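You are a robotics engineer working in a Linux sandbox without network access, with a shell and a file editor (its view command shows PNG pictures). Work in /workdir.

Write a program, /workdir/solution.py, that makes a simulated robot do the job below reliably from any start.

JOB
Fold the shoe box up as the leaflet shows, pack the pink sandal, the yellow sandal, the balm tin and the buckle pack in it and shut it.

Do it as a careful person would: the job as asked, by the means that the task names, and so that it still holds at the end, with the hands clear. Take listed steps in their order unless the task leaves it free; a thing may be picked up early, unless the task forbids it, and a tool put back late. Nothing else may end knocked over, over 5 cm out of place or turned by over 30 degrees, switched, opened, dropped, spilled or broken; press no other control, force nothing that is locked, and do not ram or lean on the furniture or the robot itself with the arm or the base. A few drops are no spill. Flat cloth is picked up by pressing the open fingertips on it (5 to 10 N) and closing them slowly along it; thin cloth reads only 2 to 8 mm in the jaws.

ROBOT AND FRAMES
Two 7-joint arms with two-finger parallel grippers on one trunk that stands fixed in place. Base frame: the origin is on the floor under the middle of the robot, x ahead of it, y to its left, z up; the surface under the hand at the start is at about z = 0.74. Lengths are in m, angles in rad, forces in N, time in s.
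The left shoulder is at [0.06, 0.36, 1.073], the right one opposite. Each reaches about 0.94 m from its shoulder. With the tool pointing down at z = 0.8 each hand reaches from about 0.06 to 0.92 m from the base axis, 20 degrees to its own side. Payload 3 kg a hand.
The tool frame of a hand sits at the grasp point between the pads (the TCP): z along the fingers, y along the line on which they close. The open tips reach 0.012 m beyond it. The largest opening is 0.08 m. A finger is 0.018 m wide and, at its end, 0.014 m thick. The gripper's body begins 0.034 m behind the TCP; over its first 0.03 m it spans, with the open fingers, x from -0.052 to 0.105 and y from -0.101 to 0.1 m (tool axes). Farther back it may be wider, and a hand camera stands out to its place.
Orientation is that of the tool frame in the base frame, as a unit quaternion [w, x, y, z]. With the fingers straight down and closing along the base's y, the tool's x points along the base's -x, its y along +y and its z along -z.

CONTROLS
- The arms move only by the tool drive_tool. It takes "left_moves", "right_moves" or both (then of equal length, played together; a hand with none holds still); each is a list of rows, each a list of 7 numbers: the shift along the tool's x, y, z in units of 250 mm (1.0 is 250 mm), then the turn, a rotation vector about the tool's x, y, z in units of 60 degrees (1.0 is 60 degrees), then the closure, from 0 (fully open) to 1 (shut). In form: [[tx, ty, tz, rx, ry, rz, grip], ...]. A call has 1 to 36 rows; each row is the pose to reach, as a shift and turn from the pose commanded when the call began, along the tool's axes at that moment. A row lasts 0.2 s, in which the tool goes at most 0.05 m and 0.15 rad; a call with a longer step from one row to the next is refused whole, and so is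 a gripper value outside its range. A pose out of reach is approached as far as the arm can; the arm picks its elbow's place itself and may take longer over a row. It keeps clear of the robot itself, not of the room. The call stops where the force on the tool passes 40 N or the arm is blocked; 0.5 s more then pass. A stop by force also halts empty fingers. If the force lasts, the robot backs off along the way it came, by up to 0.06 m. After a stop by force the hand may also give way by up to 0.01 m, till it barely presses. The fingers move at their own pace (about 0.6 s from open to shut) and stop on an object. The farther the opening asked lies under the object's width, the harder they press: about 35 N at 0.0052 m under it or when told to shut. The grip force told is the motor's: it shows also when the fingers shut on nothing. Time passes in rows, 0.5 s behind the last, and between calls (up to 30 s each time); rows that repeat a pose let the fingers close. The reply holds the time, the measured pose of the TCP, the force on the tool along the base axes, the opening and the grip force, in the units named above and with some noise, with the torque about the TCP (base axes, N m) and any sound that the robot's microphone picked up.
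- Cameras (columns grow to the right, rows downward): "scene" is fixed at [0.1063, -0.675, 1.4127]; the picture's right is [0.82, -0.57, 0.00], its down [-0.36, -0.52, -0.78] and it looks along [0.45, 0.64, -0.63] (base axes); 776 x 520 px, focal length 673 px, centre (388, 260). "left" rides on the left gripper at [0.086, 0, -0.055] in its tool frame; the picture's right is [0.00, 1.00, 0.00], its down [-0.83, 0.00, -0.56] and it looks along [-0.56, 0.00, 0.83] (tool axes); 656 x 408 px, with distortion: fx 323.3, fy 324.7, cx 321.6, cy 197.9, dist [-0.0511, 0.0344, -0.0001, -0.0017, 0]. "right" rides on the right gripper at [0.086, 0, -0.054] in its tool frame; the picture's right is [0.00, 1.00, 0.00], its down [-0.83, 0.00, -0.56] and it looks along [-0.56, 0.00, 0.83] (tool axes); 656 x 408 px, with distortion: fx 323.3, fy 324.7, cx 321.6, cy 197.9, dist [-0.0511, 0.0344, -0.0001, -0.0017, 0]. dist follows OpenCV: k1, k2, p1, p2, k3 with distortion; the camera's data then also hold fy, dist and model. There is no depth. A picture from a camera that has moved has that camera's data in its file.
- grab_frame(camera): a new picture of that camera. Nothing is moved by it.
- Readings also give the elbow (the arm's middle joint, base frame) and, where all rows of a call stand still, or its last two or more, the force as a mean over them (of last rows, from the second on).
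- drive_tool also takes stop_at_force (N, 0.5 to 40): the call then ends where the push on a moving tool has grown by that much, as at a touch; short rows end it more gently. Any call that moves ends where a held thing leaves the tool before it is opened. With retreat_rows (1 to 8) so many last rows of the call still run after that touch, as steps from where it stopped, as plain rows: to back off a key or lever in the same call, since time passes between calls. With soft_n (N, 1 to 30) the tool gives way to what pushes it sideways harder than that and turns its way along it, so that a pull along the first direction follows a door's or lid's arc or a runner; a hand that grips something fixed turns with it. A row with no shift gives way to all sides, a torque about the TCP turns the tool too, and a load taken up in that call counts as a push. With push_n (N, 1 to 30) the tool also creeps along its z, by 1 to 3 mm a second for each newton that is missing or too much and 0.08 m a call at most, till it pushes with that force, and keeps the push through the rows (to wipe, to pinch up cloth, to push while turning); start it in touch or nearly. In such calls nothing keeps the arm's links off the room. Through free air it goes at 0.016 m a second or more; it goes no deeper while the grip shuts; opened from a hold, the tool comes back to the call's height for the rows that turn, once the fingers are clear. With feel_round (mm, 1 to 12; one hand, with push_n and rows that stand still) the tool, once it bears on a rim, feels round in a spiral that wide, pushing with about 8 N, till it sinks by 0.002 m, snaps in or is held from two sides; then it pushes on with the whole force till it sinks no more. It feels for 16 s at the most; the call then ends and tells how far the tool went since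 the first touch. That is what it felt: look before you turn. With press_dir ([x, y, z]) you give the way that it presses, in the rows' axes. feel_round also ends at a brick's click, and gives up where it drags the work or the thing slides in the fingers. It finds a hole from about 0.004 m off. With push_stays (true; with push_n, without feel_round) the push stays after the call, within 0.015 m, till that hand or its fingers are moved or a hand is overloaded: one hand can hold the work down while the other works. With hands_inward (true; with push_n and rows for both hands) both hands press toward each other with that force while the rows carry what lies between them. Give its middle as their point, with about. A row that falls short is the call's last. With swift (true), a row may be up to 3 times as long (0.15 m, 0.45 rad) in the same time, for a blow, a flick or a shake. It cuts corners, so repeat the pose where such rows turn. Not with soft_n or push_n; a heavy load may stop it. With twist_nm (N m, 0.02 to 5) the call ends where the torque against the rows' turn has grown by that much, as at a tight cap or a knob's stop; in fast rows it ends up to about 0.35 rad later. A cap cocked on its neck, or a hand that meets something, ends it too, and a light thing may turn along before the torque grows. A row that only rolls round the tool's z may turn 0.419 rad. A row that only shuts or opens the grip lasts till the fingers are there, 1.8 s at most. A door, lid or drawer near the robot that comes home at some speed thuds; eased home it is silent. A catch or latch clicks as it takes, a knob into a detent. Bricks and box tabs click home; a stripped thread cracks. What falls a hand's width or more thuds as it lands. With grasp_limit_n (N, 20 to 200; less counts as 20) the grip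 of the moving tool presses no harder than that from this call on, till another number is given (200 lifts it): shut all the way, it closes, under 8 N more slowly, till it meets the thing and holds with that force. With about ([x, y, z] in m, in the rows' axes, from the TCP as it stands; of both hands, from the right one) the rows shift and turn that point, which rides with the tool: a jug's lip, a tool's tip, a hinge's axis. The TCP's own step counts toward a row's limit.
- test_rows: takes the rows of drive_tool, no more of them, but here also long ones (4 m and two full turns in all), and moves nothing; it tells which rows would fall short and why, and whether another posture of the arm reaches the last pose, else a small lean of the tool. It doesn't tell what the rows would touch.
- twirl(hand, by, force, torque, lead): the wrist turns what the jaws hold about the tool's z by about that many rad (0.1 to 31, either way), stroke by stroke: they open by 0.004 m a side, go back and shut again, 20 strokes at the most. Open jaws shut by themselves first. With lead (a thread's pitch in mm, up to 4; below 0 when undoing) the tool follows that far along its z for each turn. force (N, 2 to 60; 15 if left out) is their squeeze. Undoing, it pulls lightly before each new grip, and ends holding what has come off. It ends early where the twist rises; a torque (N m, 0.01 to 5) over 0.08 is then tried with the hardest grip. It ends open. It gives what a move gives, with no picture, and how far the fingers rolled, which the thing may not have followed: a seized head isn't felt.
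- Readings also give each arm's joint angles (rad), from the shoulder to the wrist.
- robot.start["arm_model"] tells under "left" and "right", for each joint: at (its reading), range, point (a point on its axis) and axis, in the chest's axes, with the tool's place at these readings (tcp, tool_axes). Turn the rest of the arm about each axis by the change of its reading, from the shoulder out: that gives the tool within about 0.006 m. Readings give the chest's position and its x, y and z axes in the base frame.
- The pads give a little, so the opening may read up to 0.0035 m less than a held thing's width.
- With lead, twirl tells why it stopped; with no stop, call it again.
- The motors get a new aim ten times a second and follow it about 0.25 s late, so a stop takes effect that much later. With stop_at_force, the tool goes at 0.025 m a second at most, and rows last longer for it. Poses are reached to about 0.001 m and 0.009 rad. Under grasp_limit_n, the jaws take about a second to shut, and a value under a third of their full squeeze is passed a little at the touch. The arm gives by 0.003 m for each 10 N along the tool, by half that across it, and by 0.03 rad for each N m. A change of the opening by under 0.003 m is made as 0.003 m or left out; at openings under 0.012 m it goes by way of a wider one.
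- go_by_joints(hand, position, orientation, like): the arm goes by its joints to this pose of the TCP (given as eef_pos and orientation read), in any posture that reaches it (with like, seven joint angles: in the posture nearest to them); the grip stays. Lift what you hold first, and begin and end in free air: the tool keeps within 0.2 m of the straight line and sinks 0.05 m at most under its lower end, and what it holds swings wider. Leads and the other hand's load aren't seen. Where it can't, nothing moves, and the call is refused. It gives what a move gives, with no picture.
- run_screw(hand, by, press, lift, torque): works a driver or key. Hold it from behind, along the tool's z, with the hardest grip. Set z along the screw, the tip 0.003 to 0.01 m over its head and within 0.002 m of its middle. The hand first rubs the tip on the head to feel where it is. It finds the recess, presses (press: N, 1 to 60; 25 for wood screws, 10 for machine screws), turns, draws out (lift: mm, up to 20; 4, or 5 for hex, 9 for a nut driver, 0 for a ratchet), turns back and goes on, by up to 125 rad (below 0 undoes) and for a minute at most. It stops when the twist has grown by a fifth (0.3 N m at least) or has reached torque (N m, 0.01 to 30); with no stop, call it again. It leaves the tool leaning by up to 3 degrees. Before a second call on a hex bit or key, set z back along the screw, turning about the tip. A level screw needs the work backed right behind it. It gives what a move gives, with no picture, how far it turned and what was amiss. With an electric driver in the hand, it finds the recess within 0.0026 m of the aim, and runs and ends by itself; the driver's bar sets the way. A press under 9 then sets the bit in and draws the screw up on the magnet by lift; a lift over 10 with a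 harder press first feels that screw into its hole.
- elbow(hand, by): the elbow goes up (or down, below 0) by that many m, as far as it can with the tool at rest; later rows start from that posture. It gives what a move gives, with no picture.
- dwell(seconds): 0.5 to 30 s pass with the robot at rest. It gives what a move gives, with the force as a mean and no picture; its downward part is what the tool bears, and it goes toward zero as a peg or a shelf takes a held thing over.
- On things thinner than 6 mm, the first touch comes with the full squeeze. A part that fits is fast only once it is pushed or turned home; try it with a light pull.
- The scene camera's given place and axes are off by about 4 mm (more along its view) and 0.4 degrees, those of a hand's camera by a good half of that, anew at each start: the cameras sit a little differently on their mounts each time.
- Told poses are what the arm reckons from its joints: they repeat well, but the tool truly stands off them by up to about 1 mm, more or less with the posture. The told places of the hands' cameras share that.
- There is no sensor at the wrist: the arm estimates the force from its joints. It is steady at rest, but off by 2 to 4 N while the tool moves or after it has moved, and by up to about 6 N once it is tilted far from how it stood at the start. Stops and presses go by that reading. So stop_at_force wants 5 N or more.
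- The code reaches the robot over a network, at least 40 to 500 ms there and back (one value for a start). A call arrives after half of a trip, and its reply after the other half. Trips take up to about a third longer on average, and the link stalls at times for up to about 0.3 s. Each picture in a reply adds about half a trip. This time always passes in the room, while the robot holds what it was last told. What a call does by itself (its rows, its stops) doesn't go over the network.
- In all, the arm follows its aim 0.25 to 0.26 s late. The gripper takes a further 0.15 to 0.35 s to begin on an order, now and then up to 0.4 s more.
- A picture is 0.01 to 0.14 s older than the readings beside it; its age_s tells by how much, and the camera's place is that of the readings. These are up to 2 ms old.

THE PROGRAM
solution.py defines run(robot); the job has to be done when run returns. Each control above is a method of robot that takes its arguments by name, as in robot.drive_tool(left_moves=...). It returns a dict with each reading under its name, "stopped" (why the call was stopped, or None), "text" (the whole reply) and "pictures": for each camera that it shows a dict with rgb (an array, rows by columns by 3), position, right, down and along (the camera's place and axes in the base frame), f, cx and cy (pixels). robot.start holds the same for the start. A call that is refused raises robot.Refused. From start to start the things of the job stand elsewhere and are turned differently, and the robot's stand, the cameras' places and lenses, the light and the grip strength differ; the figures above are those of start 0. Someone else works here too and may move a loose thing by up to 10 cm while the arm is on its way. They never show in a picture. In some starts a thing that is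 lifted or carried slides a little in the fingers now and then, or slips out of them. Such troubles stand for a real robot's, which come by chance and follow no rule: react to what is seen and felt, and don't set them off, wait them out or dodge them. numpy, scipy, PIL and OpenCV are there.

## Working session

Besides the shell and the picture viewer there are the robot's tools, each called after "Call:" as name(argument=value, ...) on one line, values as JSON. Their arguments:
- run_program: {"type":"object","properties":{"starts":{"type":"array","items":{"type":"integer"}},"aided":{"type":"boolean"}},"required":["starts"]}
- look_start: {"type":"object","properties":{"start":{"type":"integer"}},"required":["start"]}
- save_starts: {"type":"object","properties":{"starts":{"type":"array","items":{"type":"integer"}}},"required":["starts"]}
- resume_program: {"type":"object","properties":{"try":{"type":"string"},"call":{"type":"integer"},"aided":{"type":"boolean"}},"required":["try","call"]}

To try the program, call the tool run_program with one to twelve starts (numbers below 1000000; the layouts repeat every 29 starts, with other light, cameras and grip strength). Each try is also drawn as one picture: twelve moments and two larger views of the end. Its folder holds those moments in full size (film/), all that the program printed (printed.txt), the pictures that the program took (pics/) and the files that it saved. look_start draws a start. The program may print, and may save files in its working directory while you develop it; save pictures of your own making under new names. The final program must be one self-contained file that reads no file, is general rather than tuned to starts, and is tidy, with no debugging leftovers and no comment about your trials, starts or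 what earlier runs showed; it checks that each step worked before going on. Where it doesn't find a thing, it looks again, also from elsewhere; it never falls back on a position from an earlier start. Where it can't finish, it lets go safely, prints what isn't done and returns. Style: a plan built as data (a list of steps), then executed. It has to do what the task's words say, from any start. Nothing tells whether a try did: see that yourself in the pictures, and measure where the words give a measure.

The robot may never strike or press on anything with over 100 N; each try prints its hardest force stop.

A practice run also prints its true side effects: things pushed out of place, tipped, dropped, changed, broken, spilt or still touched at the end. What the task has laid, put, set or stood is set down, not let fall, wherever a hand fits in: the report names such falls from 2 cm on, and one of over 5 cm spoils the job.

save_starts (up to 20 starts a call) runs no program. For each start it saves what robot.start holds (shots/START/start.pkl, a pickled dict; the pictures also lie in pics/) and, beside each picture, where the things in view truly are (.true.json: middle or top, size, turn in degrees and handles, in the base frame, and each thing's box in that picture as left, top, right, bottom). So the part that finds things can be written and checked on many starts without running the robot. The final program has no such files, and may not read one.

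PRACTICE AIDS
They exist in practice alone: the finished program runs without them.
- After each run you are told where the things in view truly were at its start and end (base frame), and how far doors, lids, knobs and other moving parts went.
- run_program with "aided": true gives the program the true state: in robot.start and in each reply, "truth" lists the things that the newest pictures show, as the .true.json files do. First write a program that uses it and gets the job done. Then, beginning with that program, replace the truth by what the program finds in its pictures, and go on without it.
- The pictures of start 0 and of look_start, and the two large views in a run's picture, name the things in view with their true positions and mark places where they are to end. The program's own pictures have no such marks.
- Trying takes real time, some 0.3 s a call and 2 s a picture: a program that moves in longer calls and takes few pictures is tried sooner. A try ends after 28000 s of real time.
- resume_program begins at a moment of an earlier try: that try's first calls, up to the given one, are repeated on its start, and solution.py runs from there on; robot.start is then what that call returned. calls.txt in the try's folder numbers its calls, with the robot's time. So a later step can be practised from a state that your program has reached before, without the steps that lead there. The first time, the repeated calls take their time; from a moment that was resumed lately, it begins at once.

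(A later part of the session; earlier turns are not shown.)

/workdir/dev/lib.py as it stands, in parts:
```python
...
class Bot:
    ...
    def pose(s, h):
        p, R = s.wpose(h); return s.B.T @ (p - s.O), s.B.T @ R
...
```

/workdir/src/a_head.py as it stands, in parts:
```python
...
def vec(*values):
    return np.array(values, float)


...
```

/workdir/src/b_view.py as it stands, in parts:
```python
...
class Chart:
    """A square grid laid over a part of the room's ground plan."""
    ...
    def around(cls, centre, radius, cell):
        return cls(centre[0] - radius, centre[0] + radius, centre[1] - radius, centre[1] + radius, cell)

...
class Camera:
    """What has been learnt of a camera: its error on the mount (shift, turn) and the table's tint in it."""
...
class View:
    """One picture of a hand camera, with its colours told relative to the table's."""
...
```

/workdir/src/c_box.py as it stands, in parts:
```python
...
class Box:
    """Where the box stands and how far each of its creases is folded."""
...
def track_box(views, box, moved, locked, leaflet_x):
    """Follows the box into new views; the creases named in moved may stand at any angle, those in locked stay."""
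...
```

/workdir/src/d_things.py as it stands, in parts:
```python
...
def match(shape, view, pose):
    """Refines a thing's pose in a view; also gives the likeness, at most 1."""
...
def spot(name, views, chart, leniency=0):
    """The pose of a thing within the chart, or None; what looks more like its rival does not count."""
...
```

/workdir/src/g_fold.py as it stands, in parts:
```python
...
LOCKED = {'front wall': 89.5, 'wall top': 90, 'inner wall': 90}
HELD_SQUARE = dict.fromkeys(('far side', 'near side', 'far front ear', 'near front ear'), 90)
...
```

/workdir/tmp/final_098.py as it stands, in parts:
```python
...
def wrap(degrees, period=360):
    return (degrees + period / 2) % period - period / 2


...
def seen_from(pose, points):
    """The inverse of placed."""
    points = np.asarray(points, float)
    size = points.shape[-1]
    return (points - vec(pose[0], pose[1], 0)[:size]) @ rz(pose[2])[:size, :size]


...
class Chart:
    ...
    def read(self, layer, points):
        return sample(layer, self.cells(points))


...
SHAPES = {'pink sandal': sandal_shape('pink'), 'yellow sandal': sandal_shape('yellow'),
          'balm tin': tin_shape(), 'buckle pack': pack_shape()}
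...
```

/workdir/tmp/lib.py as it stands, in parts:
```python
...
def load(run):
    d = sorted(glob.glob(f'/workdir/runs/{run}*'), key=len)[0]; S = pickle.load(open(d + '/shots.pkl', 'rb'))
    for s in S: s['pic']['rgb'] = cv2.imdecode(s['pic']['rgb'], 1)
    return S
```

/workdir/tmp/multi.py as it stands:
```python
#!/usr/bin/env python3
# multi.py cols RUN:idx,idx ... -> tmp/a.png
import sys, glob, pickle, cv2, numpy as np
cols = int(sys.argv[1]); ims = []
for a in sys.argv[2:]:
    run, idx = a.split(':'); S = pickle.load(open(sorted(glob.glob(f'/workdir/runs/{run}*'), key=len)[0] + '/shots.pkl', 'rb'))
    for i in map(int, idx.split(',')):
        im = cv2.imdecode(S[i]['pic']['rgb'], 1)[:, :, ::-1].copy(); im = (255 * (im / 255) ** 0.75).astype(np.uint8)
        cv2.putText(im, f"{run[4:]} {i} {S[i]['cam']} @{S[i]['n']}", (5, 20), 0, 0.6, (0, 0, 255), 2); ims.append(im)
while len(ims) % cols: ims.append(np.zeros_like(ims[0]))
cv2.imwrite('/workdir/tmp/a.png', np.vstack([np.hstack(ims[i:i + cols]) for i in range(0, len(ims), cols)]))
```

View /workdir/tmp/a.png

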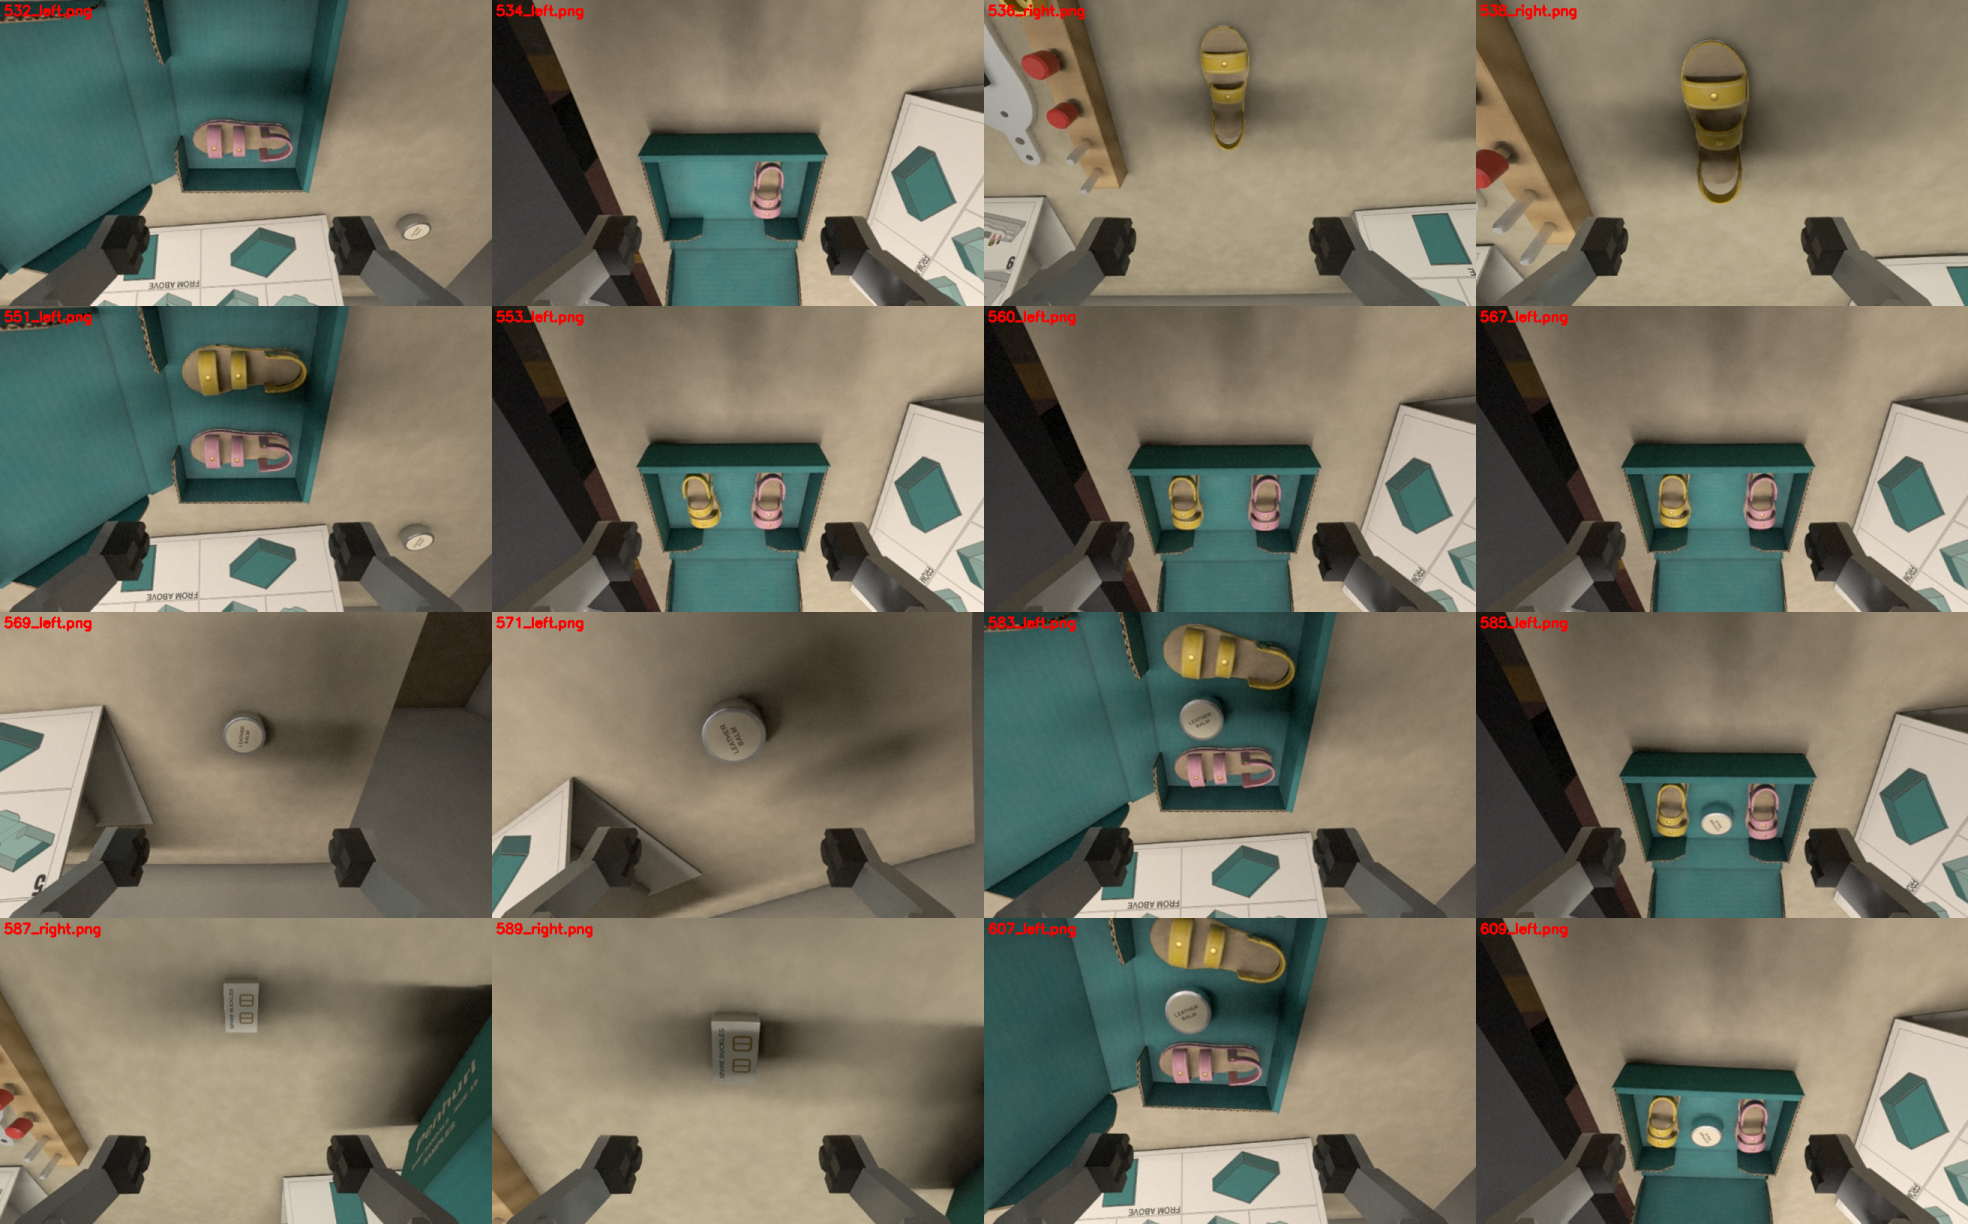

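```bash
cd /workdir && chmod +x tmp/multi.py; tmp/multi.py 3 099_start112:71,72,75,78,79,80 && python3 - <<'E'
import cv2, pickle, numpy as np
im=cv2.imread('tmp/a.png'); cv2.imwrite('tmp/a.png', cv2.resize(im,None,fx=0.75,fy=0.75,interpolation=cv2.INTER_AREA))
S=pickle.load(open('runs/099_start112/shots.pkl','rb'))
for i in range(68,84):
    T={t['name']:t for t in S[i]['truth']}
    print(i,S[i]['n'],[(n[-9:],np.round(np.array(T[n]['centre'])*1000),T[n].get('yaw'),T[n].get('now'),T[n].get('tilt')) for n in ('shoe box','shoe box lid','yellow sandal') if n in T])
E
```

```text
68 483 [('shoe box', array([501.,  78., 741.]), -180.0, None, 0), ('e box lid', array([501., -86., 836.]), None, 9.4, None), ('ow sandal', array([ 448., -422.,  760.]), 1.0, None, 0)]
69 485 [('shoe box', array([501.,  78., 741.]), -180.0, None, 0), ('ow sandal', array([ 448., -422.,  760.]), 1.0, None, 0)]
70 487 [('shoe box', array([501.,  78., 741.]), -180.0, None, 0), ('ow sandal', array([ 448., -422.,  760.]), 1.0, None, 0)]
71 497 [('shoe box', array([501.,  78., 741.]), -180.0, None, 0), ('e box lid', array([501., -86., 836.]), None, 9.4, None), ('ow sandal', array([ 446., -199.,  760.]), 27.0, None, 0)]
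72 499 [('shoe box', array([501.,  78., 741.]), -180.0, None, 0), ('e box lid', array([501., -86., 836.]), None, 9.4, None), ('ow sandal', array([ 446., -199.,  760.]), 27.0, None, 0)]
73 501 [('shoe box', array([501.,  78., 741.]), -180.0, None, 0), ('ow sandal', array([ 446., -199.,  760.]), 27.0, None, 0)]
74 504 [('shoe box', array([501.,  78., 741.]), -180.0, None, 0), ('e box lid', array([501., -86., 836.]), None, 9.4, None), ('ow sandal', array([ 446., -199.,  760.]), 27.0, None, 0)]
75 505 [('shoe box', array([501.,  78., 741.]), -180.0, None, 0), ('e box lid', array([501., -86., 836.]), None, 9.4, None), ('ow sandal', array([ 446., -199.,  760.]), 27.0, None, 0)]
76 507 [('shoe box', array([501.,  78., 741.]), -180.0, None, 0), ('e box lid', array([501., -86., 836.]), None, 9.4, None), ('ow sandal', array([ 446., -199.,  760.]), 27.0, None, 0)]
77 508 [('shoe box', array([501.,  78., 741.]), -180.0, None, 0), ('e box lid', array([501., -86., 836.]), None, 9.4, None), ('ow sandal', array([ 446., -199.,  760.]), 27.0, None, 0)]
78 510 [('shoe box', array([501.,  78., 741.]), -180.0, None, 0), ('e box lid', array([501., -86., 836.]), None, 9.4, None), ('ow sandal', array([ 446., -199.,  760.]), 27.0, None, 0)]
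79 512 [('shoe box', array([512., 106., 741.]), 174.0, None, 0), ('e box lid', array([492., -80., 809.]), None, 7.3, None), ('ow sandal', array([ 446., -199.,  760.]), 27.0, None, 0)]
80 526 [('shoe box', array([534., 151., 741.]), 170.0, None, 0), ('e box lid', array([498., -52., 762.]), None, 5.6, None), ('ow sandal', array([ 446., -200.,  760.]), 23.0, None, 0)]
81 528 [('shoe box', array([534., 151., 741.]), 170.0, None, 0), ('e box lid', array([498., -52., 762.]), None, 5.6, None), ('ow sandal', array([ 446., -200.,  760.]), 23.0, None, 0)]
82 530 [('shoe box', array([534., 151., 741.]), 170.0, None, 0), ('e box lid', array([498., -52., 762.]), None, 5.6, None), ('ow sandal', array([ 446., -200.,  760.]), 23.0, None, 0)]
83 532 [('shoe box', array([534., 151., 741.]), 170.0, None, 0), ('e box lid', array([498., -52., 762.]), None, 5.6, None), ('ow sandal', array([ 446., -200.,  760.]), 23.0, None, 0)]
```

View /workdir/tmp/a.png

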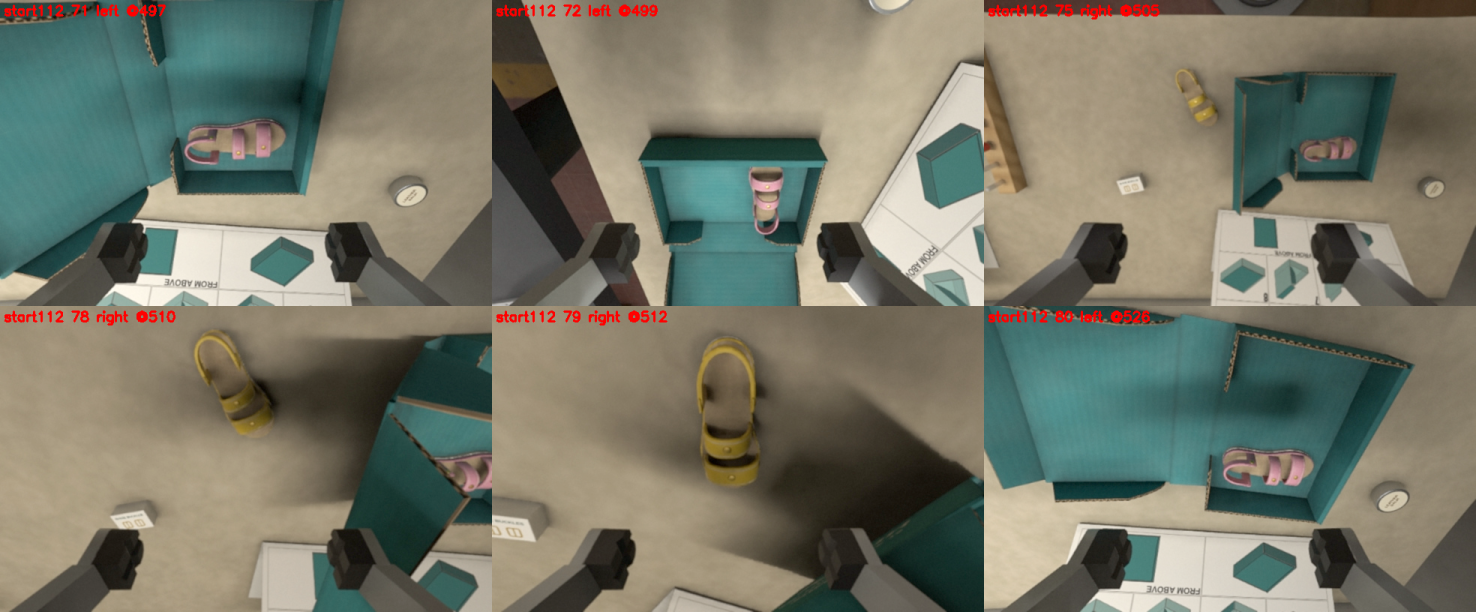

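```bash
cd /workdir
cat tmp/lib.py | head -40; cat > tmp/inbox.py <<'E'
import sys, glob, pickle, re, numpy as np
sys.path.insert(0, '/workdir/tmp'); exec(open('/workdir/tmp/final_098.py').read())
np.set_printoptions(suppress=True, precision=0, linewidth=200)
for d in sorted(sum((glob.glob(f'/workdir/runs/{r}_start*') for r in sys.argv[1:]), [])):
    S = pickle.load(open(d + '/shots.pkl', 'rb')); st = pickle.load(open(d + '/states.pkl', 'rb'))['states']; o = d[-9:]
    for step in (23, 24, 26):
        if step not in st: continue
        T = {}
        for s in S:
            if s['n'] <= st[step]['n'] + 3: T |= {t['name']: t for t in s['truth']}
        b = T['shoe box']; fr = (*(np.array(b['centre'][:2]) * 1000), b['yaw'] - 180); o += ' |'
        for n in list(SHAPES)[:2 if step < 26 else 4]:
            p = seen_from(fr, np.array(T[n]['centre'][:2]) * 1000); o += f" {p[0]:3.0f},{p[1]:3.0f}" + (f",{wrap(T[n]['yaw'] - fr[2]):4.0f}" if 'sandal' in n else '')
    print(o)
E
python3 tmp/inbox.py 097 099
```

```text
import glob, pickle, cv2, numpy as np, sys
S = {}
exec(''.join(open(p).read() for p in sorted(glob.glob('/workdir/src/[a-y]_*.py'))).replace('@dataclass', '@dataclass'), globals())
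np.set_printoptions(suppress=True, precision=1, linewidth=200)
def load(run):
    d = sorted(glob.glob(f'/workdir/runs/{run}*'), key=len)[0]; S = pickle.load(open(d + '/shots.pkl', 'rb'))
    for s in S: s['pic']['rgb'] = cv2.imdecode(s['pic']['rgb'], 1)
    return S
7_start26 |  46, -4,  91 -49, -4, -90 |  59, -4,  88 -60, -3, -96 |  62, -3,  89 -66, -1,-100  -2,-25   1, 31
7_start38 |  47, -3,  91 -47, -5, -88 |  58, -3,  88 -61, -4, -94 |  61, -3,  89 -67, -4, -97  -2,-23   0, 31
7_start49 |  48,  1, -88 -46, -4, -91 |  65, -1, -87 -68, -3, -96 |  65, -1, -87 -68, -3, -96   0,-26   0, 33
7_start51 |  47, -4,  91 -50, -5,  90 |  61, -5,  85 -62, -5,  92 |  64, -4,  87 -64, -4,  91  -1,-25  -2, 34
7_start56 |  48, -4,  91 -48, -4, -92 |  61, -3,  86 -58, -4, -96 |  62, -3,  87 -65, -3,-100  -1,-26  -1, 32
7_start57 |  46, -0, -87 -46, -3, -89 |  60, -1, -85 -63, -3, -94 |  63,  0, -83 -65, -3, -95  -1,-25   0, 31
7_start58 |  49,  0, -90 -46, -1, -89 |  61,  1, -88 -65, -1, -97 |  62,  1, -86 -65,  0, -97   0,-24   1, 32
7_start59 |  49,  0, -89 -49, -7,  90 |  64, -0, -89 -61, -7,  94 |  70,  1, -84 -63, -8,  94   3,-24   0, 33
7_start62 |  49,  2, -89 -48, -7,  91 |  65,  2, -87 -61, -8,  93 |  66,  2, -86 -64, -7,  92   3,-26   0, 32
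7_start63 |  47, -4,  90 -47, -6,  90 |  62, -3,  88 -62, -7,  93 |  67, -4,  90 -64, -8,  92   2,-25   1, 32
_start104 |  48, -2, -89 -45, -2, -89 |  61, -2, -85 -61, -1, -97 |  63, -2, -83 -62, -1, -97   2,-25  -0, 31
_start112 |  47, -3,  91 -48,-10,  91 |  61, -2,  88 -61,-13,  95 |  65, -3,  91 -65,-14,  94   1,-25  -1, 30
_start113 |  48, -5,  90 -45, -2, -89 |  60, -4,  87 -59, -2, -96 |  61, -5,  87 -67,  0,-104  -4,-25  -1, 31
_start114 |  47, -4,  92 -47, -4, -88 |  59, -5,  88 -61, -4, -94 |  62, -3,  90 -65, -3, -96  -2,-24   1, 31
_start115 |  49,  0, -88 -46, -2, -89 |  60,  1, -86 -63, -2, -95 |  64,  1, -83 -64, -2, -96  -1,-25  -1, 32
_start116 |  51,  1, -88 -45, -4, -89 |  63,  1, -87 -60, -4, -92 |  66,  2, -84 -63, -3, -95   2,-26  -0, 33
_start117 |  49,  2, -88 -45, -8,  90 |  62,  1, -88 -65, -7,  93 |  66,  2, -85 -66, -7,  92   0,-24   1, 32
_start118 |  47, -7,  93 -47, -8,  91 |  64, -7,  85 -59, -7,  93 |  65, -8,  85 -63, -6,  91   1,-24  -1, 30
```

```bash
cd /workdir && grep -n "^def \|^[A-Z_]* = " src/g_fold.py src/c_box.py src/b_view.py | cut -c1-170; sed -n '/^def slide_path/,/^def square_up/p' src/g_fold.py | head -60; sed -n '/^def take_hold/,/^$/p;/^def shift_for_wings/,/^$/p' src/g_fold.py
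```

```text
src/g_fold.py:59:FOLDS = {fold.name: fold for fold in (
src/g_fold.py:68:def slide_path(start, goal):
src/g_fold.py:76:def is_square(job):
src/g_fold.py:82:def take_by_ends(job):
src/g_fold.py:98:def square_up(job):
src/g_fold.py:120:def take_hold(job, hold):
src/g_fold.py:125:def edge_push(job, fold):
src/g_fold.py:129:def bear_on_edge(job, fold, depth, z, push):
src/g_fold.py:139:def lift_edge(job, fold, heights, pad=Fold.pad):
src/g_fold.py:165:def prise(job, name):
src/g_fold.py:191:def swing(job, fold, angle, seconds, overlap=11):
src/g_fold.py:205:def crease_side(job, name):
src/g_fold.py:214:def lean_out(job, side):
src/g_fold.py:223:def fold_ear(job, name):
src/g_fold.py:252:def raise_front(job):
src/g_fold.py:269:ROLL_GAP = 46.0
src/g_fold.py:270:PRESS_HOME = 32     # N
src/g_fold.py:271:ASTRIDE = Pose(vec(0, 68, 20), DOWN, ROLL_GAP)
src/g_fold.py:272:UNROLLED = {'front wall': 40, 'wall top': 0, 'inner wall': 0}
src/g_fold.py:273:CURLED = {'front wall': 51, 'wall top': 37, 'inner wall': 30}
src/g_fold.py:274:LOCKED = {'front wall': 89.5, 'wall top': 90, 'inner wall': 90}
src/g_fold.py:275:HELD_SQUARE = dict.fromkeys(('far side', 'near side', 'far front ear', 'near front ear'), 90)
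src/g_fold.py:278:def right_sides(job):
src/g_fold.py:287:def behind_inner_wall(wall, bend):
src/g_fold.py:301:def behind_front_wall(wall, lean):
src/g_fold.py:307:def roll_in(job):
src/g_fold.py:324:def reach_astride(job):
src/g_fold.py:331:def press_home(arms):
src/g_fold.py:342:def lock_tabs(job):
src/g_fold.py:357:def is_locked(job):
src/g_fold.py:361:def close_front(job):
src/g_fold.py:382:def shift_for_wings(job):
src/g_fold.py:388:def crease_wing(job, name):
src/g_fold.py:396:def crease_flap(job):
src/c_box.py:5:HALF_CARD = 1.5
src/c_box.py:19:def blank_panels():
src/c_box.py:46:PANELS = blank_panels()
src/c_box.py:49:def edge_marks():
src/c_box.py:71:MARKS_OF = {name: np.flatnonzero(MARK_PANEL == name) for name in PANELS}
src/c_box.py:161:def find_edges(view, box, reach):
src/c_box.py:185:def fit_edges(views, box, names=(), cameras=()):
src/c_box.py:212:def find_blank(views):
src/c_box.py:226:def track_box(views, box, moved, locked, leaflet_x):
src/b_view.py:34:def sample(image, pixels):
def slide_path(start, goal):
    """Poses of the box on its way; it keeps away from the leaflet while it turns."""
    turn = wrap(goal[2] - start[2])
    count = int(np.hypot(*(goal - start)[:2]) / 8 + abs(turn) / 1.5) + 3
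    return [start + share * vec(*(goal - start)[:2], turn) - 0.7 * abs(turn) * sin(180 * share) * X
            for share in np.linspace(0, 1, count)]


def is_square(job):
    error = job.box.pose - job.work_pose
    return (np.hypot(*error[:2]) < np.interp(job.work_pose[0], [375, 450], [12, 25]) and abs(wrap(error[2])) < 5
            and job.table.margin(job.box.pose) > min(2, job.table.margin(job.work_pose) - 4))


def take_by_ends(job):
    """Takes the blank lightly between the pads of both hands, at its two ends; returns the hands' poses."""
    def pads(*places):
        return [[fold.pad(fold.length + r, z, 3) for r, z in places] for fold in (FOLDS['front wall'], FOLDS['flap'])]

    job.travel(**LOOKOUT)
    job.look(HANDS)
    job.travel(**{hand: path[0] for hand, path in zip(HANDS, pads((8, 60)))})
    job.go_both(*pads((8, 15), (8, 5), (8, 2), (5, 1.5), (2, 1.5), (1, 1.5)))
    for depth in (0.5, 1.3, 2.1, 2.9):
        job.go_both(*pads((-depth, 1.5)))
        if (job.arms.force('left') - job.arms.force('right')) @ rz(job.box.pose[2]) @ Y > 6:
            break
    return {hand: path[0] for hand, path in zip(HANDS, pads((-depth, 1.5)))}


def square_up(job):
def take_hold(job, hold):
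    square_up(job)
    job.hold(hold)

def shift_for_wings(job):
    if job.work_pose[0] < 410:
        job.work_pose = job.table.work_pose([], cramped_y=110)
    square_up(job)
```

```bash
cd /workdir && python3 - <<'E'
import glob, re
for f in sorted(glob.glob('runs/*/log.txt')):
    L = open(f).read().split('\n')
    for i, l in enumerate(L):
        if l.startswith('# >>') and 'slipped' in l:
            calls = [x for x in L[max(0, i - 12):i] if re.match(r'\d+ \d+s', x)]; row = [x for x in L[max(0, i - 6):i] if 'stopped in row' in x]
            hand = 'l' if row and 'left hand' in row[-1] else 'r'
            g = lambda c: re.search(r'\| ' + hand + r' (\[[^\]]*\])', c).group(1)
            print(f.split('/')[1], l[5:45], '|', re.search(r'row \d+', row[-1]).group(0) if row else '-', hand, g(calls[-2]), '->', g(calls[-1]))
E
ls runs | grep -c start; for r in runs/*/notes.txt; do grep -q "^25 @" $r && echo $r; done | wc -l
```

```text
082_start15 shuffle: the buckle pack has slipped out | row 14 r [49.1 -171.9 104.3] -> [122.3 -429.7 97. ]
088_start21 pack the yellow sandal: the yellow sanda | row 16 r [155. -478.2 19.7] -> [97. -341.1 233.4]
088_start6 pack the balm tin: the balm tin has slip | row 5 l [209.3 328.5 19.9] -> [207.2 325.6 103.6]
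089_start37 pack the pink sandal: the pink sandal ha | row 6 l [207.4 218.4 19.8] -> [194. 200.7 105.3]
090_start52 pack the buckle pack: the buckle pack ha | row 6 r [-172.8 -393.3 20. ] -> [-173.5 -393.3 164.4]
090_start57 pack the pink sandal: the pink sandal ha | row 5 l [106.3 324.2 19.1] -> [103.4 309.7 104.6]
097_start57 make room for folding: the pink sandal h | row 5 l [-54.3 307.9 19.9] -> [-60.1 320.7 58.1]
097_start57 pack the yellow sandal: the yellow sanda | row 8 r [-92.8 -461.2 20.6] -> [-92.9 -462.3 199.9]
099_start104 pack the yellow sandal: the yellow sanda | row 6 r [61.1 -484.8 20.1] -> [60. -484.2 152.4]
099_start112 pack the yellow sandal: the yellow sanda | row 20 r [-51. -501.8 20. ] -> [-48.5 -243.5 232.2]
206
60
```

```bash
cd /workdir && cat src/b_view.py | sed -n 1,102p; sed -n '72,160p;226,240p' src/c_box.py; cat runs/098_start104/pics/583_left.json | head -c 700
```

```text
# ---------------------------------------------------------------------------------------------------- pictures

class Chart:
    """A square grid laid over a part of the room's ground plan."""

    def __init__(self, x0, x1, y0, y1, cell):
        self.corner, self.cell = vec(x0, y0), cell
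        self.points = np.dstack(np.meshgrid(np.arange(x0, x1, cell), np.arange(y0, y1, cell)))
        self.shape = self.points.shape[:2]

    @classmethod
    def around(cls, centre, radius, cell):
        return cls(centre[0] - radius, centre[0] + radius, centre[1] - radius, centre[1] + radius, cell)

    def cells(self, points):
        return ((np.asarray(points)[..., :2] - self.corner) / self.cell).astype(np.float32)

    def paint(self, polygons, margin=0):
        mask = np.zeros(self.shape, np.uint8)
        for polygon in polygons:
            cv2.fillPoly(mask, [np.round(self.cells(polygon) * 16).astype(np.int32)], 1, shift=4)
        return self.distance(mask) <= margin if margin else mask > 0

    def distance(self, mask):
        """How far each cell lies from the mask."""
        return cv2.distanceTransform((mask == 0).astype(np.uint8), cv2.DIST_L2, 5).clip(max=max(self.shape)) * self.cell

    def read(self, layer, points):
        return sample(layer, self.cells(points))


def sample(image, pixels):
    """The image's values at an array of (column, row); zero outside it."""
    flat = pixels.reshape(-1, pixels.shape[-2], 2).astype(np.float32)
    values = cv2.remap(np.asarray(image, np.float32), flat, None, cv2.INTER_LINEAR)
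    return values.reshape(pixels.shape[:-1] + image.shape[2:])


@dataclass
class Camera:
    """What has been learnt of a camera: its error on the mount (shift, turn) and the table's tint in it."""
    mount: np.ndarray
    tint: np.ndarray = None


class View:
    """One picture of a hand camera, with its colours told relative to the table's."""

    def __init__(self, camera, picture):
        self.camera = camera
        self.told_place = np.array(picture['position']) * 1000 - TABLE_HEIGHT * Z
        self.told_axes = np.array([picture['right'], picture['down'], picture['along']])
        self.focus = vec(picture['f'], picture['fy'])
        self.centre = vec(picture['cx'], picture['cy'])
        self.distortion = picture['dist']
        rgb = cv2.GaussianBlur(picture['rgb'].astype(np.float32), (0, 0), 0.8)
        self.light = np.log(rgb.mean(2) + 4)
        self.green_over_red = rgb[..., 1] - rgb[..., 0]
        tint = np.log((rgb[..., [0, 2]] + 4) / (rgb[..., [1]] + 4))
        if camera.tint is None:
            warm = (tint[..., 0] > -0.1) & (tint[..., 0] - tint[..., 1] > 0.15) & (rgb[..., 1] > 60)
            camera.tint = np.median(tint[warm], axis=0)
        red, blue = np.moveaxis(tint - camera.tint, 2, 0)
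        self.teal = red < -0.35
        self.table = (np.hypot(red, blue) < 0.09) & (blue < 0.06) & (rgb[..., 1] > 25)
        white = np.clip(blue / 0.16, -0.5, 1) * (red > -0.17) * (red < 0.2) * (rgb[..., 1] > 20)
        ground = (self.table | self.teal).astype(np.float32) + 1e-3
        ground_light = cv2.blur(self.light * ground, (151, 151)) / cv2.blur(ground, (151, 151))
        self.colours = {
            'pink': np.clip(np.minimum(red / 0.25, blue / 0.15), 0, 1),
            'yellow': np.clip((-blue - 0.2 - 1.5 * np.maximum(red, 0)) / 0.3, 0, 1),
            'white': white,
            'cream': (np.clip((self.light - ground_light) / 0.3, -0.3, 1) - white) * (np.abs(red) < 0.2) * (blue > -0.2),
        }

    def frame(self):
        shift, turn = np.split(self.camera.mount, 2)
        return self.told_place + shift @ self.told_axes, turn_about(turn, 1) @ self.told_axes

    def project(self, points):
        """Pixels of points in the room; points that are out of sight go far off the picture."""
        place, axes = self.frame()
        local = (points - place) @ axes.T
        x, y = np.moveaxis(local[..., :2] / np.maximum(local[..., 2:], 1), -1, 0)
        k1, k2, p1, p2, k3 = self.distortion
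        r2 = np.minimum(x * x + y * y, 2.5)
        radial = 1 + r2 * (k1 + r2 * (k2 + r2 * k3))
        bent = np.stack([x * radial + 2 * p1 * x * y + p2 * (r2 + 2 * x * x),
                         y * radial + 2 * p2 * x * y + p1 * (r2 + 2 * y * y)], -1)
        return np.where((r2 < 2.5)[..., None], bent * self.focus + self.centre, -1000)

    def charted(self, layer, chart, height=0):
        """A layer of the picture, laid out on the chart as if all it shows lay at this height."""
        return sample(layer, self.project(np.dstack([chart.points, np.full(chart.shape, height)])))

    def shadow(self, points, height=0):
        """The places at this height that lie in line with the points and the camera."""
        place = self.frame()[0]
        stretch = (place[2] - height) / np.maximum(place[2] - points[..., 2:], 15)
        return place[:2] + (points[..., :2] - place[:2]) * stretch


class Box:
    """Where the box stands and how far each of its creases is folded."""

    def __init__(self, pose, angles=None):
        self.pose = np.array(pose, float)
        self.angles = dict(angles or dict.fromkeys(PANELS, 0.0))

    def varied(self, names, values):
        """A copy with the pose and the named creases' angles taken from values."""
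        return Box(values[:3], self.angles | dict(zip(names, values[3:])))

    def values(self, names):
        return np.r_[self.pose, [self.angles[name] for name in names]]

    def frames(self):
        """For each panel the turn and shift that take its flat coordinates into the room."""
        frames = {None: (rz(self.pose[2]), vec(*self.pose[:2], 0))}
        for name, panel in PANELS.items():
            turn, shift = frames[panel.parent]
            if self.angles[name]:
                fold = turn_about((panel.outward[1], -panel.outward[0], 0), self.angles[name])
                pivot = panel.outward * panel.crease + HALF_CARD * Z
                turn, shift = turn @ fold, shift + turn @ (pivot - fold @ pivot)
            frames[name] = turn, shift
        del frames[None]
        return frames

    def polygons(self):
        return [PANELS[name].outline @ turn[:, :2].T + HALF_CARD * turn[:, 2] + shift
                for name, (turn, shift) in self.frames().items()]

    def top(self):
        return max(polygon[:, 2].max() for polygon in self.polygons())

    def marks(self, eye, offsets=0):
        """The edge marks in the room, each on that face of the card which looks toward the eye."""
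        flat = MARK_PLACE + offsets
        points = np.empty_like(flat)
        for name, (turn, shift) in self.frames().items():
            facing = np.sign((eye - shift) @ turn[:, 2] - HALF_CARD)
            points[MARKS_OF[name]] = (flat[MARKS_OF[name]] + facing * HALF_CARD * Z) @ turn.T + shift
        return points

    def hides(self, eye, points):
        """Which of the points some panel hides from the eye."""
        hidden = np.zeros(len(points), bool)
        for name, (turn, shift) in self.frames().items():
            start, ends = (eye - shift) @ turn - HALF_CARD * Z, (points - shift) @ turn - HALF_CARD * Z
            behind = np.flatnonzero(ends[:, 2] * np.sign(start[2]) < -0.5)
            crossings = ends[behind] + (start - ends[behind]) * (ends[behind, 2:] / (ends[behind, 2:] - start[2]))
            outline = PANELS[name].outline.astype(np.float32)
            hidden[behind] |= np.array([cv2.pointPolygonTest(outline, (u, v), True) > -2 for u, v, _ in crossings], bool)
        return hidden


class Silhouette:
    """Compares the card seen in some views with the outline that a guess of the box would have in them."""

    def __init__(self, views, chart, leaflet_x=np.inf):
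        self.chart, self.layers = chart, []
        for view in views:
            eye = view.frame()[0]
            nearness = eye[2] ** 2 / (eye[2] ** 2 + ((chart.points - eye[:2]) ** 2).sum(2))
            teal = view.charted(view.teal, chart) * nearness * (chart.points[..., 0] < leaflet_x)
            table = view.charted(view.table, chart) * nearness
            self.layers.append((view, teal.sum(), table - teal))

    def mismatch(self, box):
        """The area in which guess and pictures disagree, as a share of the card that is seen."""
        polygons = box.polygons()
        wrong = sum(seen + layer[self.chart.paint([view.shadow(polygon) for polygon in polygons])].sum()
                    for view, seen, layer in self.layers)
        return wrong / (1 + sum(seen for _, seen, _ in self.layers))

    def fit(self, box, names, step):
        def cost(values):
            return self.mismatch(box.varied(names, values)) if all(-55 < angle < 140 for angle in values[3:]) else np.inf

        values, _ = descend(cost, box.values(names), [step, step, step / 4] + [8] * len(names), int(np.log2(step)) + 1)
        return box.varied(names, values)

    def scan(self, box, name):
        """The best angle of one crease over its whole range; a tie goes to the angle expected."""
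        guesses = [box.varied([name], [*box.pose, angle]) for angle in range(-40 if 'ear' in name else 0, 140, 5)]
        return min(guesses, key=lambda guess: self.mismatch(guess) + 2e-5 * abs(guess.angles[name] - box.angles[name]))


def track_box(views, box, moved, locked, leaflet_x):
    """Follows the box into new views; the creases named in moved may stand at any angle, those in locked stay."""
    silhouette = Silhouette(views, Chart.around(placed(box.pose, (0, -60)), 450, 3), leaflet_x)
    box = silhouette.fit(box, [], 16)
    for _ in range(2 if moved else 0):
        for name in moved:
            box = silhouette.scan(box, name)
        box = silhouette.fit(box, moved, 4)
    box, met = fit_edges(views, box, [name for name in PANELS if (name in moved or box.angles[name]) and name not in locked])
    return box, met, silhouette.mismatch(box)
{"position": [0.3262, 0.0751, 0.9971], "right": [0.0273, 0.9996, -0.0002], "down": [0.8292, -0.0226, 0.5585], "along": [0.5583, -0.0155, -0.8295], "f": 323.3, "cx": 321.6, "cy": 197.9, "fy": 324.7, "dist": [-0.0511, 0.0344, -0.0001, -0.0017, 0], "model": "radial", "age_s": 0.018}
```

```bash
cd /workdir && cat > tmp/spotbox.py <<'E'
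import sys, json; exec(open('/workdir/tmp/lib.py').read())
from multiprocessing import Pool
def one(d):
    run = d.split('/')[-1]; S = load(run); st = pickle.load(open(d + '/states.pkl', 'rb'))['states']; out = []
    cam = Camera(*st[21]['cams']['left'])
    for i, s in enumerate(S):
        if s['n'] > st[21]['n'] and s['cam'] == 'left' and s['pic']['along'][0] > 0.5:
            T = {t['name']: t for t in s['truth']}
            if 'shoe box' not in T: continue
            b = T['shoe box']; fr = vec(*(np.array(b['centre'][:2]) * 1000), b['yaw'] - 180)
            if np.hypot(*(seen_from(fr, np.array(s['pic']['position'][:2]) * 1000) - (-111, 0))) > 25: continue
            view = View(cam, s['pic'])
            for n in SHAPES:
                if n in T and np.abs(seen_from(fr, np.array(T[n]['centre'][:2]) * 1000)).max() < 90:
                    p = spot(n, [view], Chart.around(fr, 190, 2), leniency=0.2)
                    if p is None: out.append((n, run, i, None)); continue
                    e = seen_from(fr, p[:2]) - seen_from(fr, np.array(T[n]['centre'][:2]) * 1000)
                    out.append((n, run, i, vec(*e, wrap(p[2] - T[n]['yaw'], 360 if 'sandal' in n else 180), np.sign(wrap(T[n]['yaw'] - fr[2])))))
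    return out
R = sum(Pool(8).map(one, sorted(sum((glob.glob(f'/workdir/runs/{r}_start*') for r in sys.argv[1:]), []))), [])
for n in SHAPES:
    for sg in ((1, -1) if 'sandal' in n else (0,)):
        E = np.array([e for m, _, _, e in R if m == n and e is not None and (not sg or e[3] == sg)]); print(n, sg, len(E), 'mean', E.mean(0)[:3], 'sd', E.std(0)[:3], 'max', np.abs(E - E.mean(0)).max(0)[:3])
    print('   missed', [(r, i) for m, r, i, e in R if m == n and e is None])
E
nproc; python3 tmp/spotbox.py 097 099
cat > tmp/spot104.py <<'E'
import sys, json; exec(open('/workdir/tmp/lib.py').read())
st = pickle.load(open('/workdir/runs/099_start104/states.pkl', 'rb'))['states']; cam = Camera(*st[21]['cams']['left'])
def V(k):
    p = json.load(open(f'/workdir/runs/098_start104/pics/{k}_left.json')); p['rgb'] = cv2.imread(f'/workdir/runs/098_start104/pics/{k}_left.png')[:, :, ::-1]; return View(cam, p)
box = Box(*st[23]['box'])
for k in (532, 551, 583, 607, 628, 658):
    v = V(k); box, met, mis = track_box([v], box, [], set(LOCKED) | set(HELD_SQUARE), 650); o = f'{k} {box.pose} {len(met)} {mis:.3f} bw {box.angles["back wall"]:.0f} lid {box.angles["lid"]:.0f}'
    for n in SHAPES:
        p = spot(n, [v], Chart.around(box.pose, 190, 2), leniency=0.2)
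        if p is not None: o += f' {n[:4]} {vec(*seen_from(box.pose, p[:2]), wrap(p[2] - box.pose[2]))}'
    print(o)
E
python3 tmp/spot104.py
```

```text
2
pink sandal 1 59 mean [ 2.8  0.9 -2.4] sd [1.6 0.5 0.6] max [4.8 0.8 3.4]
pink sandal -1 58 mean [ 6.  -1.2  2.1] sd [1.  0.6 0.6] max [1.8 1.4 1.6]
   missed []
yellow sandal 1 33 mean [ 0.1  1.5 -2.2] sd [1.2 0.4 0.6] max [2.3 1.3 1.3]
yellow sandal -1 52 mean [ 4.  -0.5  1.6] sd [1.1 0.7 0.6] max [2.2 1.7 1.3]
   missed []
balm tin 0 56 mean [ 2.  -0.1  8.2] sd [ 1.1  0.7 50.9] max [ 2.8  1.5 98.2]
   missed []
buckle pack 0 28 mean [ 2.3 -0.1 -0.2] sd [1.5 0.6 1.1] max [3.7 1.3 2.3]
   missed []
532 [432.2  72.2  -1.6] 159 0.018 bw 48 lid 1 pink [ 56.5  -3.7 -87.7]
551 [432.9  71.8  -1.6] 159 0.016 bw 48 lid 1 pink [ 56.2  -4.2 -88.4] yell [-39.4  -0.4 -86.1]
583 [433.4  71.9  -1.8] 152 0.041 bw 47 lid 1 pink [ 71.5  -3.2 -82.2] yell [-55.8   1.3 -97.9] balm [  2.8 -24.6   1.8]
607 [419.5  61.6  -5.5] 122 0.053 bw 54 lid 7 pink [ 71.6  -4.2 -82.3] yell [-56.4   0.1 -97.3] balm [  2.5 -26.2   5.5]
628 [415.8  36.6  -5.1] 143 0.051 bw 42 lid 11 pink [ 80.   12.9 -71.4] yell [ -64.9   12.3 -107.4] balm [  2.7 -26.3   5.1]
658 [415.8  36.6  -5.2] 140 0.068 bw 36 lid 18 pink [ 79.2  13.8 -72.1] yell [ -65.    13.  -107.3] balm [  2.4 -25.9   5.2] buck [ 4.4 32.8 90.7]
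```

```bash
cd /workdir && cat > tmp/walltop.py <<'E'
import sys, glob, pickle, numpy as np
for d in sorted(sum((glob.glob(f'/workdir/runs/{r}_start*') for r in sys.argv[1:]), [])):
    S = pickle.load(open(d + '/shots.pkl', 'rb')); st = pickle.load(open(d + '/states.pkl', 'rb'))['states']; o = d[-9:]
    for step in range(13, 28):
        n = st[step]['n'] + 1 if step in st else 9999
        v = [t['now'] for s in S if s['n'] <= n for t in s['truth'] if t['name'] == 'shoe box wall top']
        o += f' {v[-1]:5.1f}'
    print(o)
E
python3 tmp/walltop.py 097 099; sed -n '/^def square_up/,/^def take_hold/p;/^def reach_astride/,$p' src/g_fold.py
```

```text
7_start26  85.1  85.1  85.1  85.1  85.1  85.1  82.1  79.9  76.7  76.7  76.7  76.7  76.7  76.7  76.6
7_start38  88.9  88.9  88.9  88.8  88.8  88.8  87.7  86.9  85.6  85.6  85.6  85.6  85.6  85.6  85.6
7_start49  89.1  89.1  89.1  89.1  89.1  89.1  88.3  88.0  86.7  86.7  86.7  86.7  86.7  86.7  86.7
7_start51  90.1  90.1  90.1  90.1  90.1  90.1  88.0  87.8  86.6  86.6  86.6  86.6  86.6  86.6  86.5
7_start56  89.3  89.3  89.3  89.2  89.2  89.2  87.5  86.5  84.8  84.8  84.8  84.8  84.8  84.8  84.7
7_start57  89.7  89.7  89.7  89.7  89.7  89.7  89.3  88.4  86.7  86.7  86.7  86.7  86.7  86.7  86.6
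7_start58  89.9  89.9  89.9  89.9  89.9  88.6  86.1  85.0  83.0  83.0  83.0  83.0  83.0  83.0  82.9
7_start59  82.5  82.5  82.5  82.5  82.5  82.5  82.2  82.1  81.7  81.7  81.7  81.7  81.7  81.7  81.9
7_start62  89.3  89.3  89.3  89.3  89.3  89.3  88.8  88.0  86.1  86.1  86.1  86.1  86.1  86.1  86.1
7_start63  80.0  80.0  80.0  80.0  80.0  80.0  80.3  80.1  79.7  79.7  79.7  79.7  79.7  79.7  79.9
_start104  87.8  87.8  87.8  87.8  87.8  87.8  86.0  84.7  82.5  82.5  82.5  82.5  82.5  82.5  82.4
_start112  89.2  89.2  89.2  89.2  89.1  89.1  87.5  86.5  84.3  84.3  84.3  84.3  84.3  84.3  84.3
_start113  89.7  89.7  89.7  89.7  89.7  89.7  87.8  87.3  86.0  86.0  86.0  86.0  86.0  86.0  86.0
_start114  82.1  82.1  82.1  82.2  82.2  82.2  82.6  82.7  82.5  82.5  82.5  82.5  82.5  82.5  82.7
_start115  90.1  90.1  90.1  90.1  90.1  90.1  89.6  88.6  86.9  86.9  86.9  86.9  86.9  86.9  86.8
_start116  89.8  89.8  89.8  89.8  89.8  89.8  88.8  88.1  86.6  86.6  86.6  86.6  86.6  86.6  86.6
_start117  81.9  81.9  81.9  81.9  81.9  81.9  82.2  81.8  81.1  81.1  81.1  81.1  81.2  81.2  81.2
_start118  90.1  90.1  90.1  90.0  90.0  90.0  88.6  87.9  86.4  86.4  86.4  86.4  86.4  86.4  86.3
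def square_up(job):
    """Slides the box to where both hands can get at all its edges."""
    for _ in range(4):
        if is_square(job):
            return
        clear_the_way(job)
        if job.angle('front wall') > 80:
            job.hold(BY_FRONT_WALL)
            holding, loose = {'left': BY_FRONT_WALL.pose.opened(0)}, {'left': [BY_FRONT_WALL.pose.opened(30)] * 3}
        else:
            holding = take_by_ends(job)
            loose = {hand: [pose.shifted(y=8 * np.sign(pose.place[1]))] for hand, pose in holding.items()}
        way = slide_path(job.box.pose, job.work_pose)
        job.arms.attempt({hand: [pose.within(frame) for frame in way] for hand, pose in holding.items()})
        job.box.pose = min(way, key=lambda frame: np.linalg.norm(holding['left'].within(frame).place - job.arms.aim['left'].place))
        for hand, path in loose.items():
            job.go(hand, path)
        job.travel(**{hand: job.lookout(hand) for hand in HANDS})
        job.look(HANDS)
    check(is_square(job), 'the box does not slide into place')


def take_hold(job, hold):
def reach_astride(job):
    """Puts the jaws over a double wall that has stayed rolled in."""
    wide = ASTRIDE.shifted(y=4).opened(70)
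    job.travel(left=wide.at_height(100))
    return not job.attempt('left', [wide, ASTRIDE, ASTRIDE], step=4)


def press_home(arms):
    """Presses the wall top down with the palm, the jaws loose round the double wall."""
    loose = arms.measured('left').opened(10)
    arms.attempt({'left': [loose] * 4})
    for _ in range(4):
        lacking = PRESS_HOME - arms.force('left')[2]
        arms.attempt({'left': [arms.aim['left'].shifted(z=-np.clip(lacking / 3.5, 0, 5))] * 6}, step=2)
        PEEK(SPY.job, 'left', 'home', ('front wall', 'wall top', 'inner wall'))
    arms.attempt({'left': [loose]}, step=2)


def lock_tabs(job):
    """Pinches the double wall and rocks the hand, which walks the tabs over the floor to their slots, and presses them home."""
    arms = job.arms
    for v, gap in ((67.5, 35), (70, 30), (72.5, 25), (76, 0)):
        job.attempt('left', [Pose(vec(0, v, 20), DOWN, gap)] * 2, step=4)
    for leans in [(4, 8, 12, 16, 8, 0)] + [(8, 18, 8, 0)] * 7:
        for lean in leans:
            outer_pad = vec(0, arms.measured('left').gap / 2, TIP)
            job.attempt('left', [Pose.with_point(outer_pad, vec(0, 83, 8), rx(-lean) @ DOWN, 0)] * 2, step=4)
        if 'click' in arms.heard or arms.measured('left').gap < 11:
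            press_home(arms)
        if 'click' in arms.heard:
            return


def is_locked(job):
    return 'click' in job.arms.heard and job.angle('front wall') > 83


def close_front(job):
    """Rolls the inner wall in and locks it."""
    if job.angle('front wall') < 25:
        raise_front(job)
    job.hold(ON_LID)
    if not is_locked(job):
        rolled_in = job.angle('front wall') > 75
        if not rolled_in:
            right_sides(job)
        job.expect(LOCKED, CURLED, UNROLLED)
        job.arms.heard = ''
        if reach_astride(job) if rolled_in else roll_in(job):
            lock_tabs(job)
        last = job.arms.aim['left']
        job.arms.attempt({'left': [last.opened(WIDE)] * 4 + [last.opened(WIDE).at_height(110)]})
        job.look_from_lookout('left')
    check(is_locked(job), 'the tabs have not clicked home')
    job.box.angles |= LOCKED | HELD_SQUARE
    job.locked = {*LOCKED, *HELD_SQUARE}


def shift_for_wings(job):
    if job.work_pose[0] < 410:
        job.work_pose = job.table.work_pose([], cramped_y=110)
    square_up(job)


def crease_wing(job, name):
    take_hold(job, FOLDS[name].hold)
    job.expect({name: 98})
    swing(job, FOLDS[name], 168, 8, overlap=10)
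    job.look_from_lookout('right')
    check(job.angle(name) > 87, f'the {name} does not stand')


def crease_flap(job):
    """Folds the flap only to square: it has to spring against the front wall to keep the lid shut."""
    take_hold(job, BY_FRONT_WALL)
    job.expect({'flap': 49})
    swing(job, FOLDS['flap'], 98, 2, overlap=10)
    job.look_from_lookout('right')
    job.let_go(BY_FRONT_WALL)
    check(job.angle('flap') > 35, 'the flap does not stand')
```

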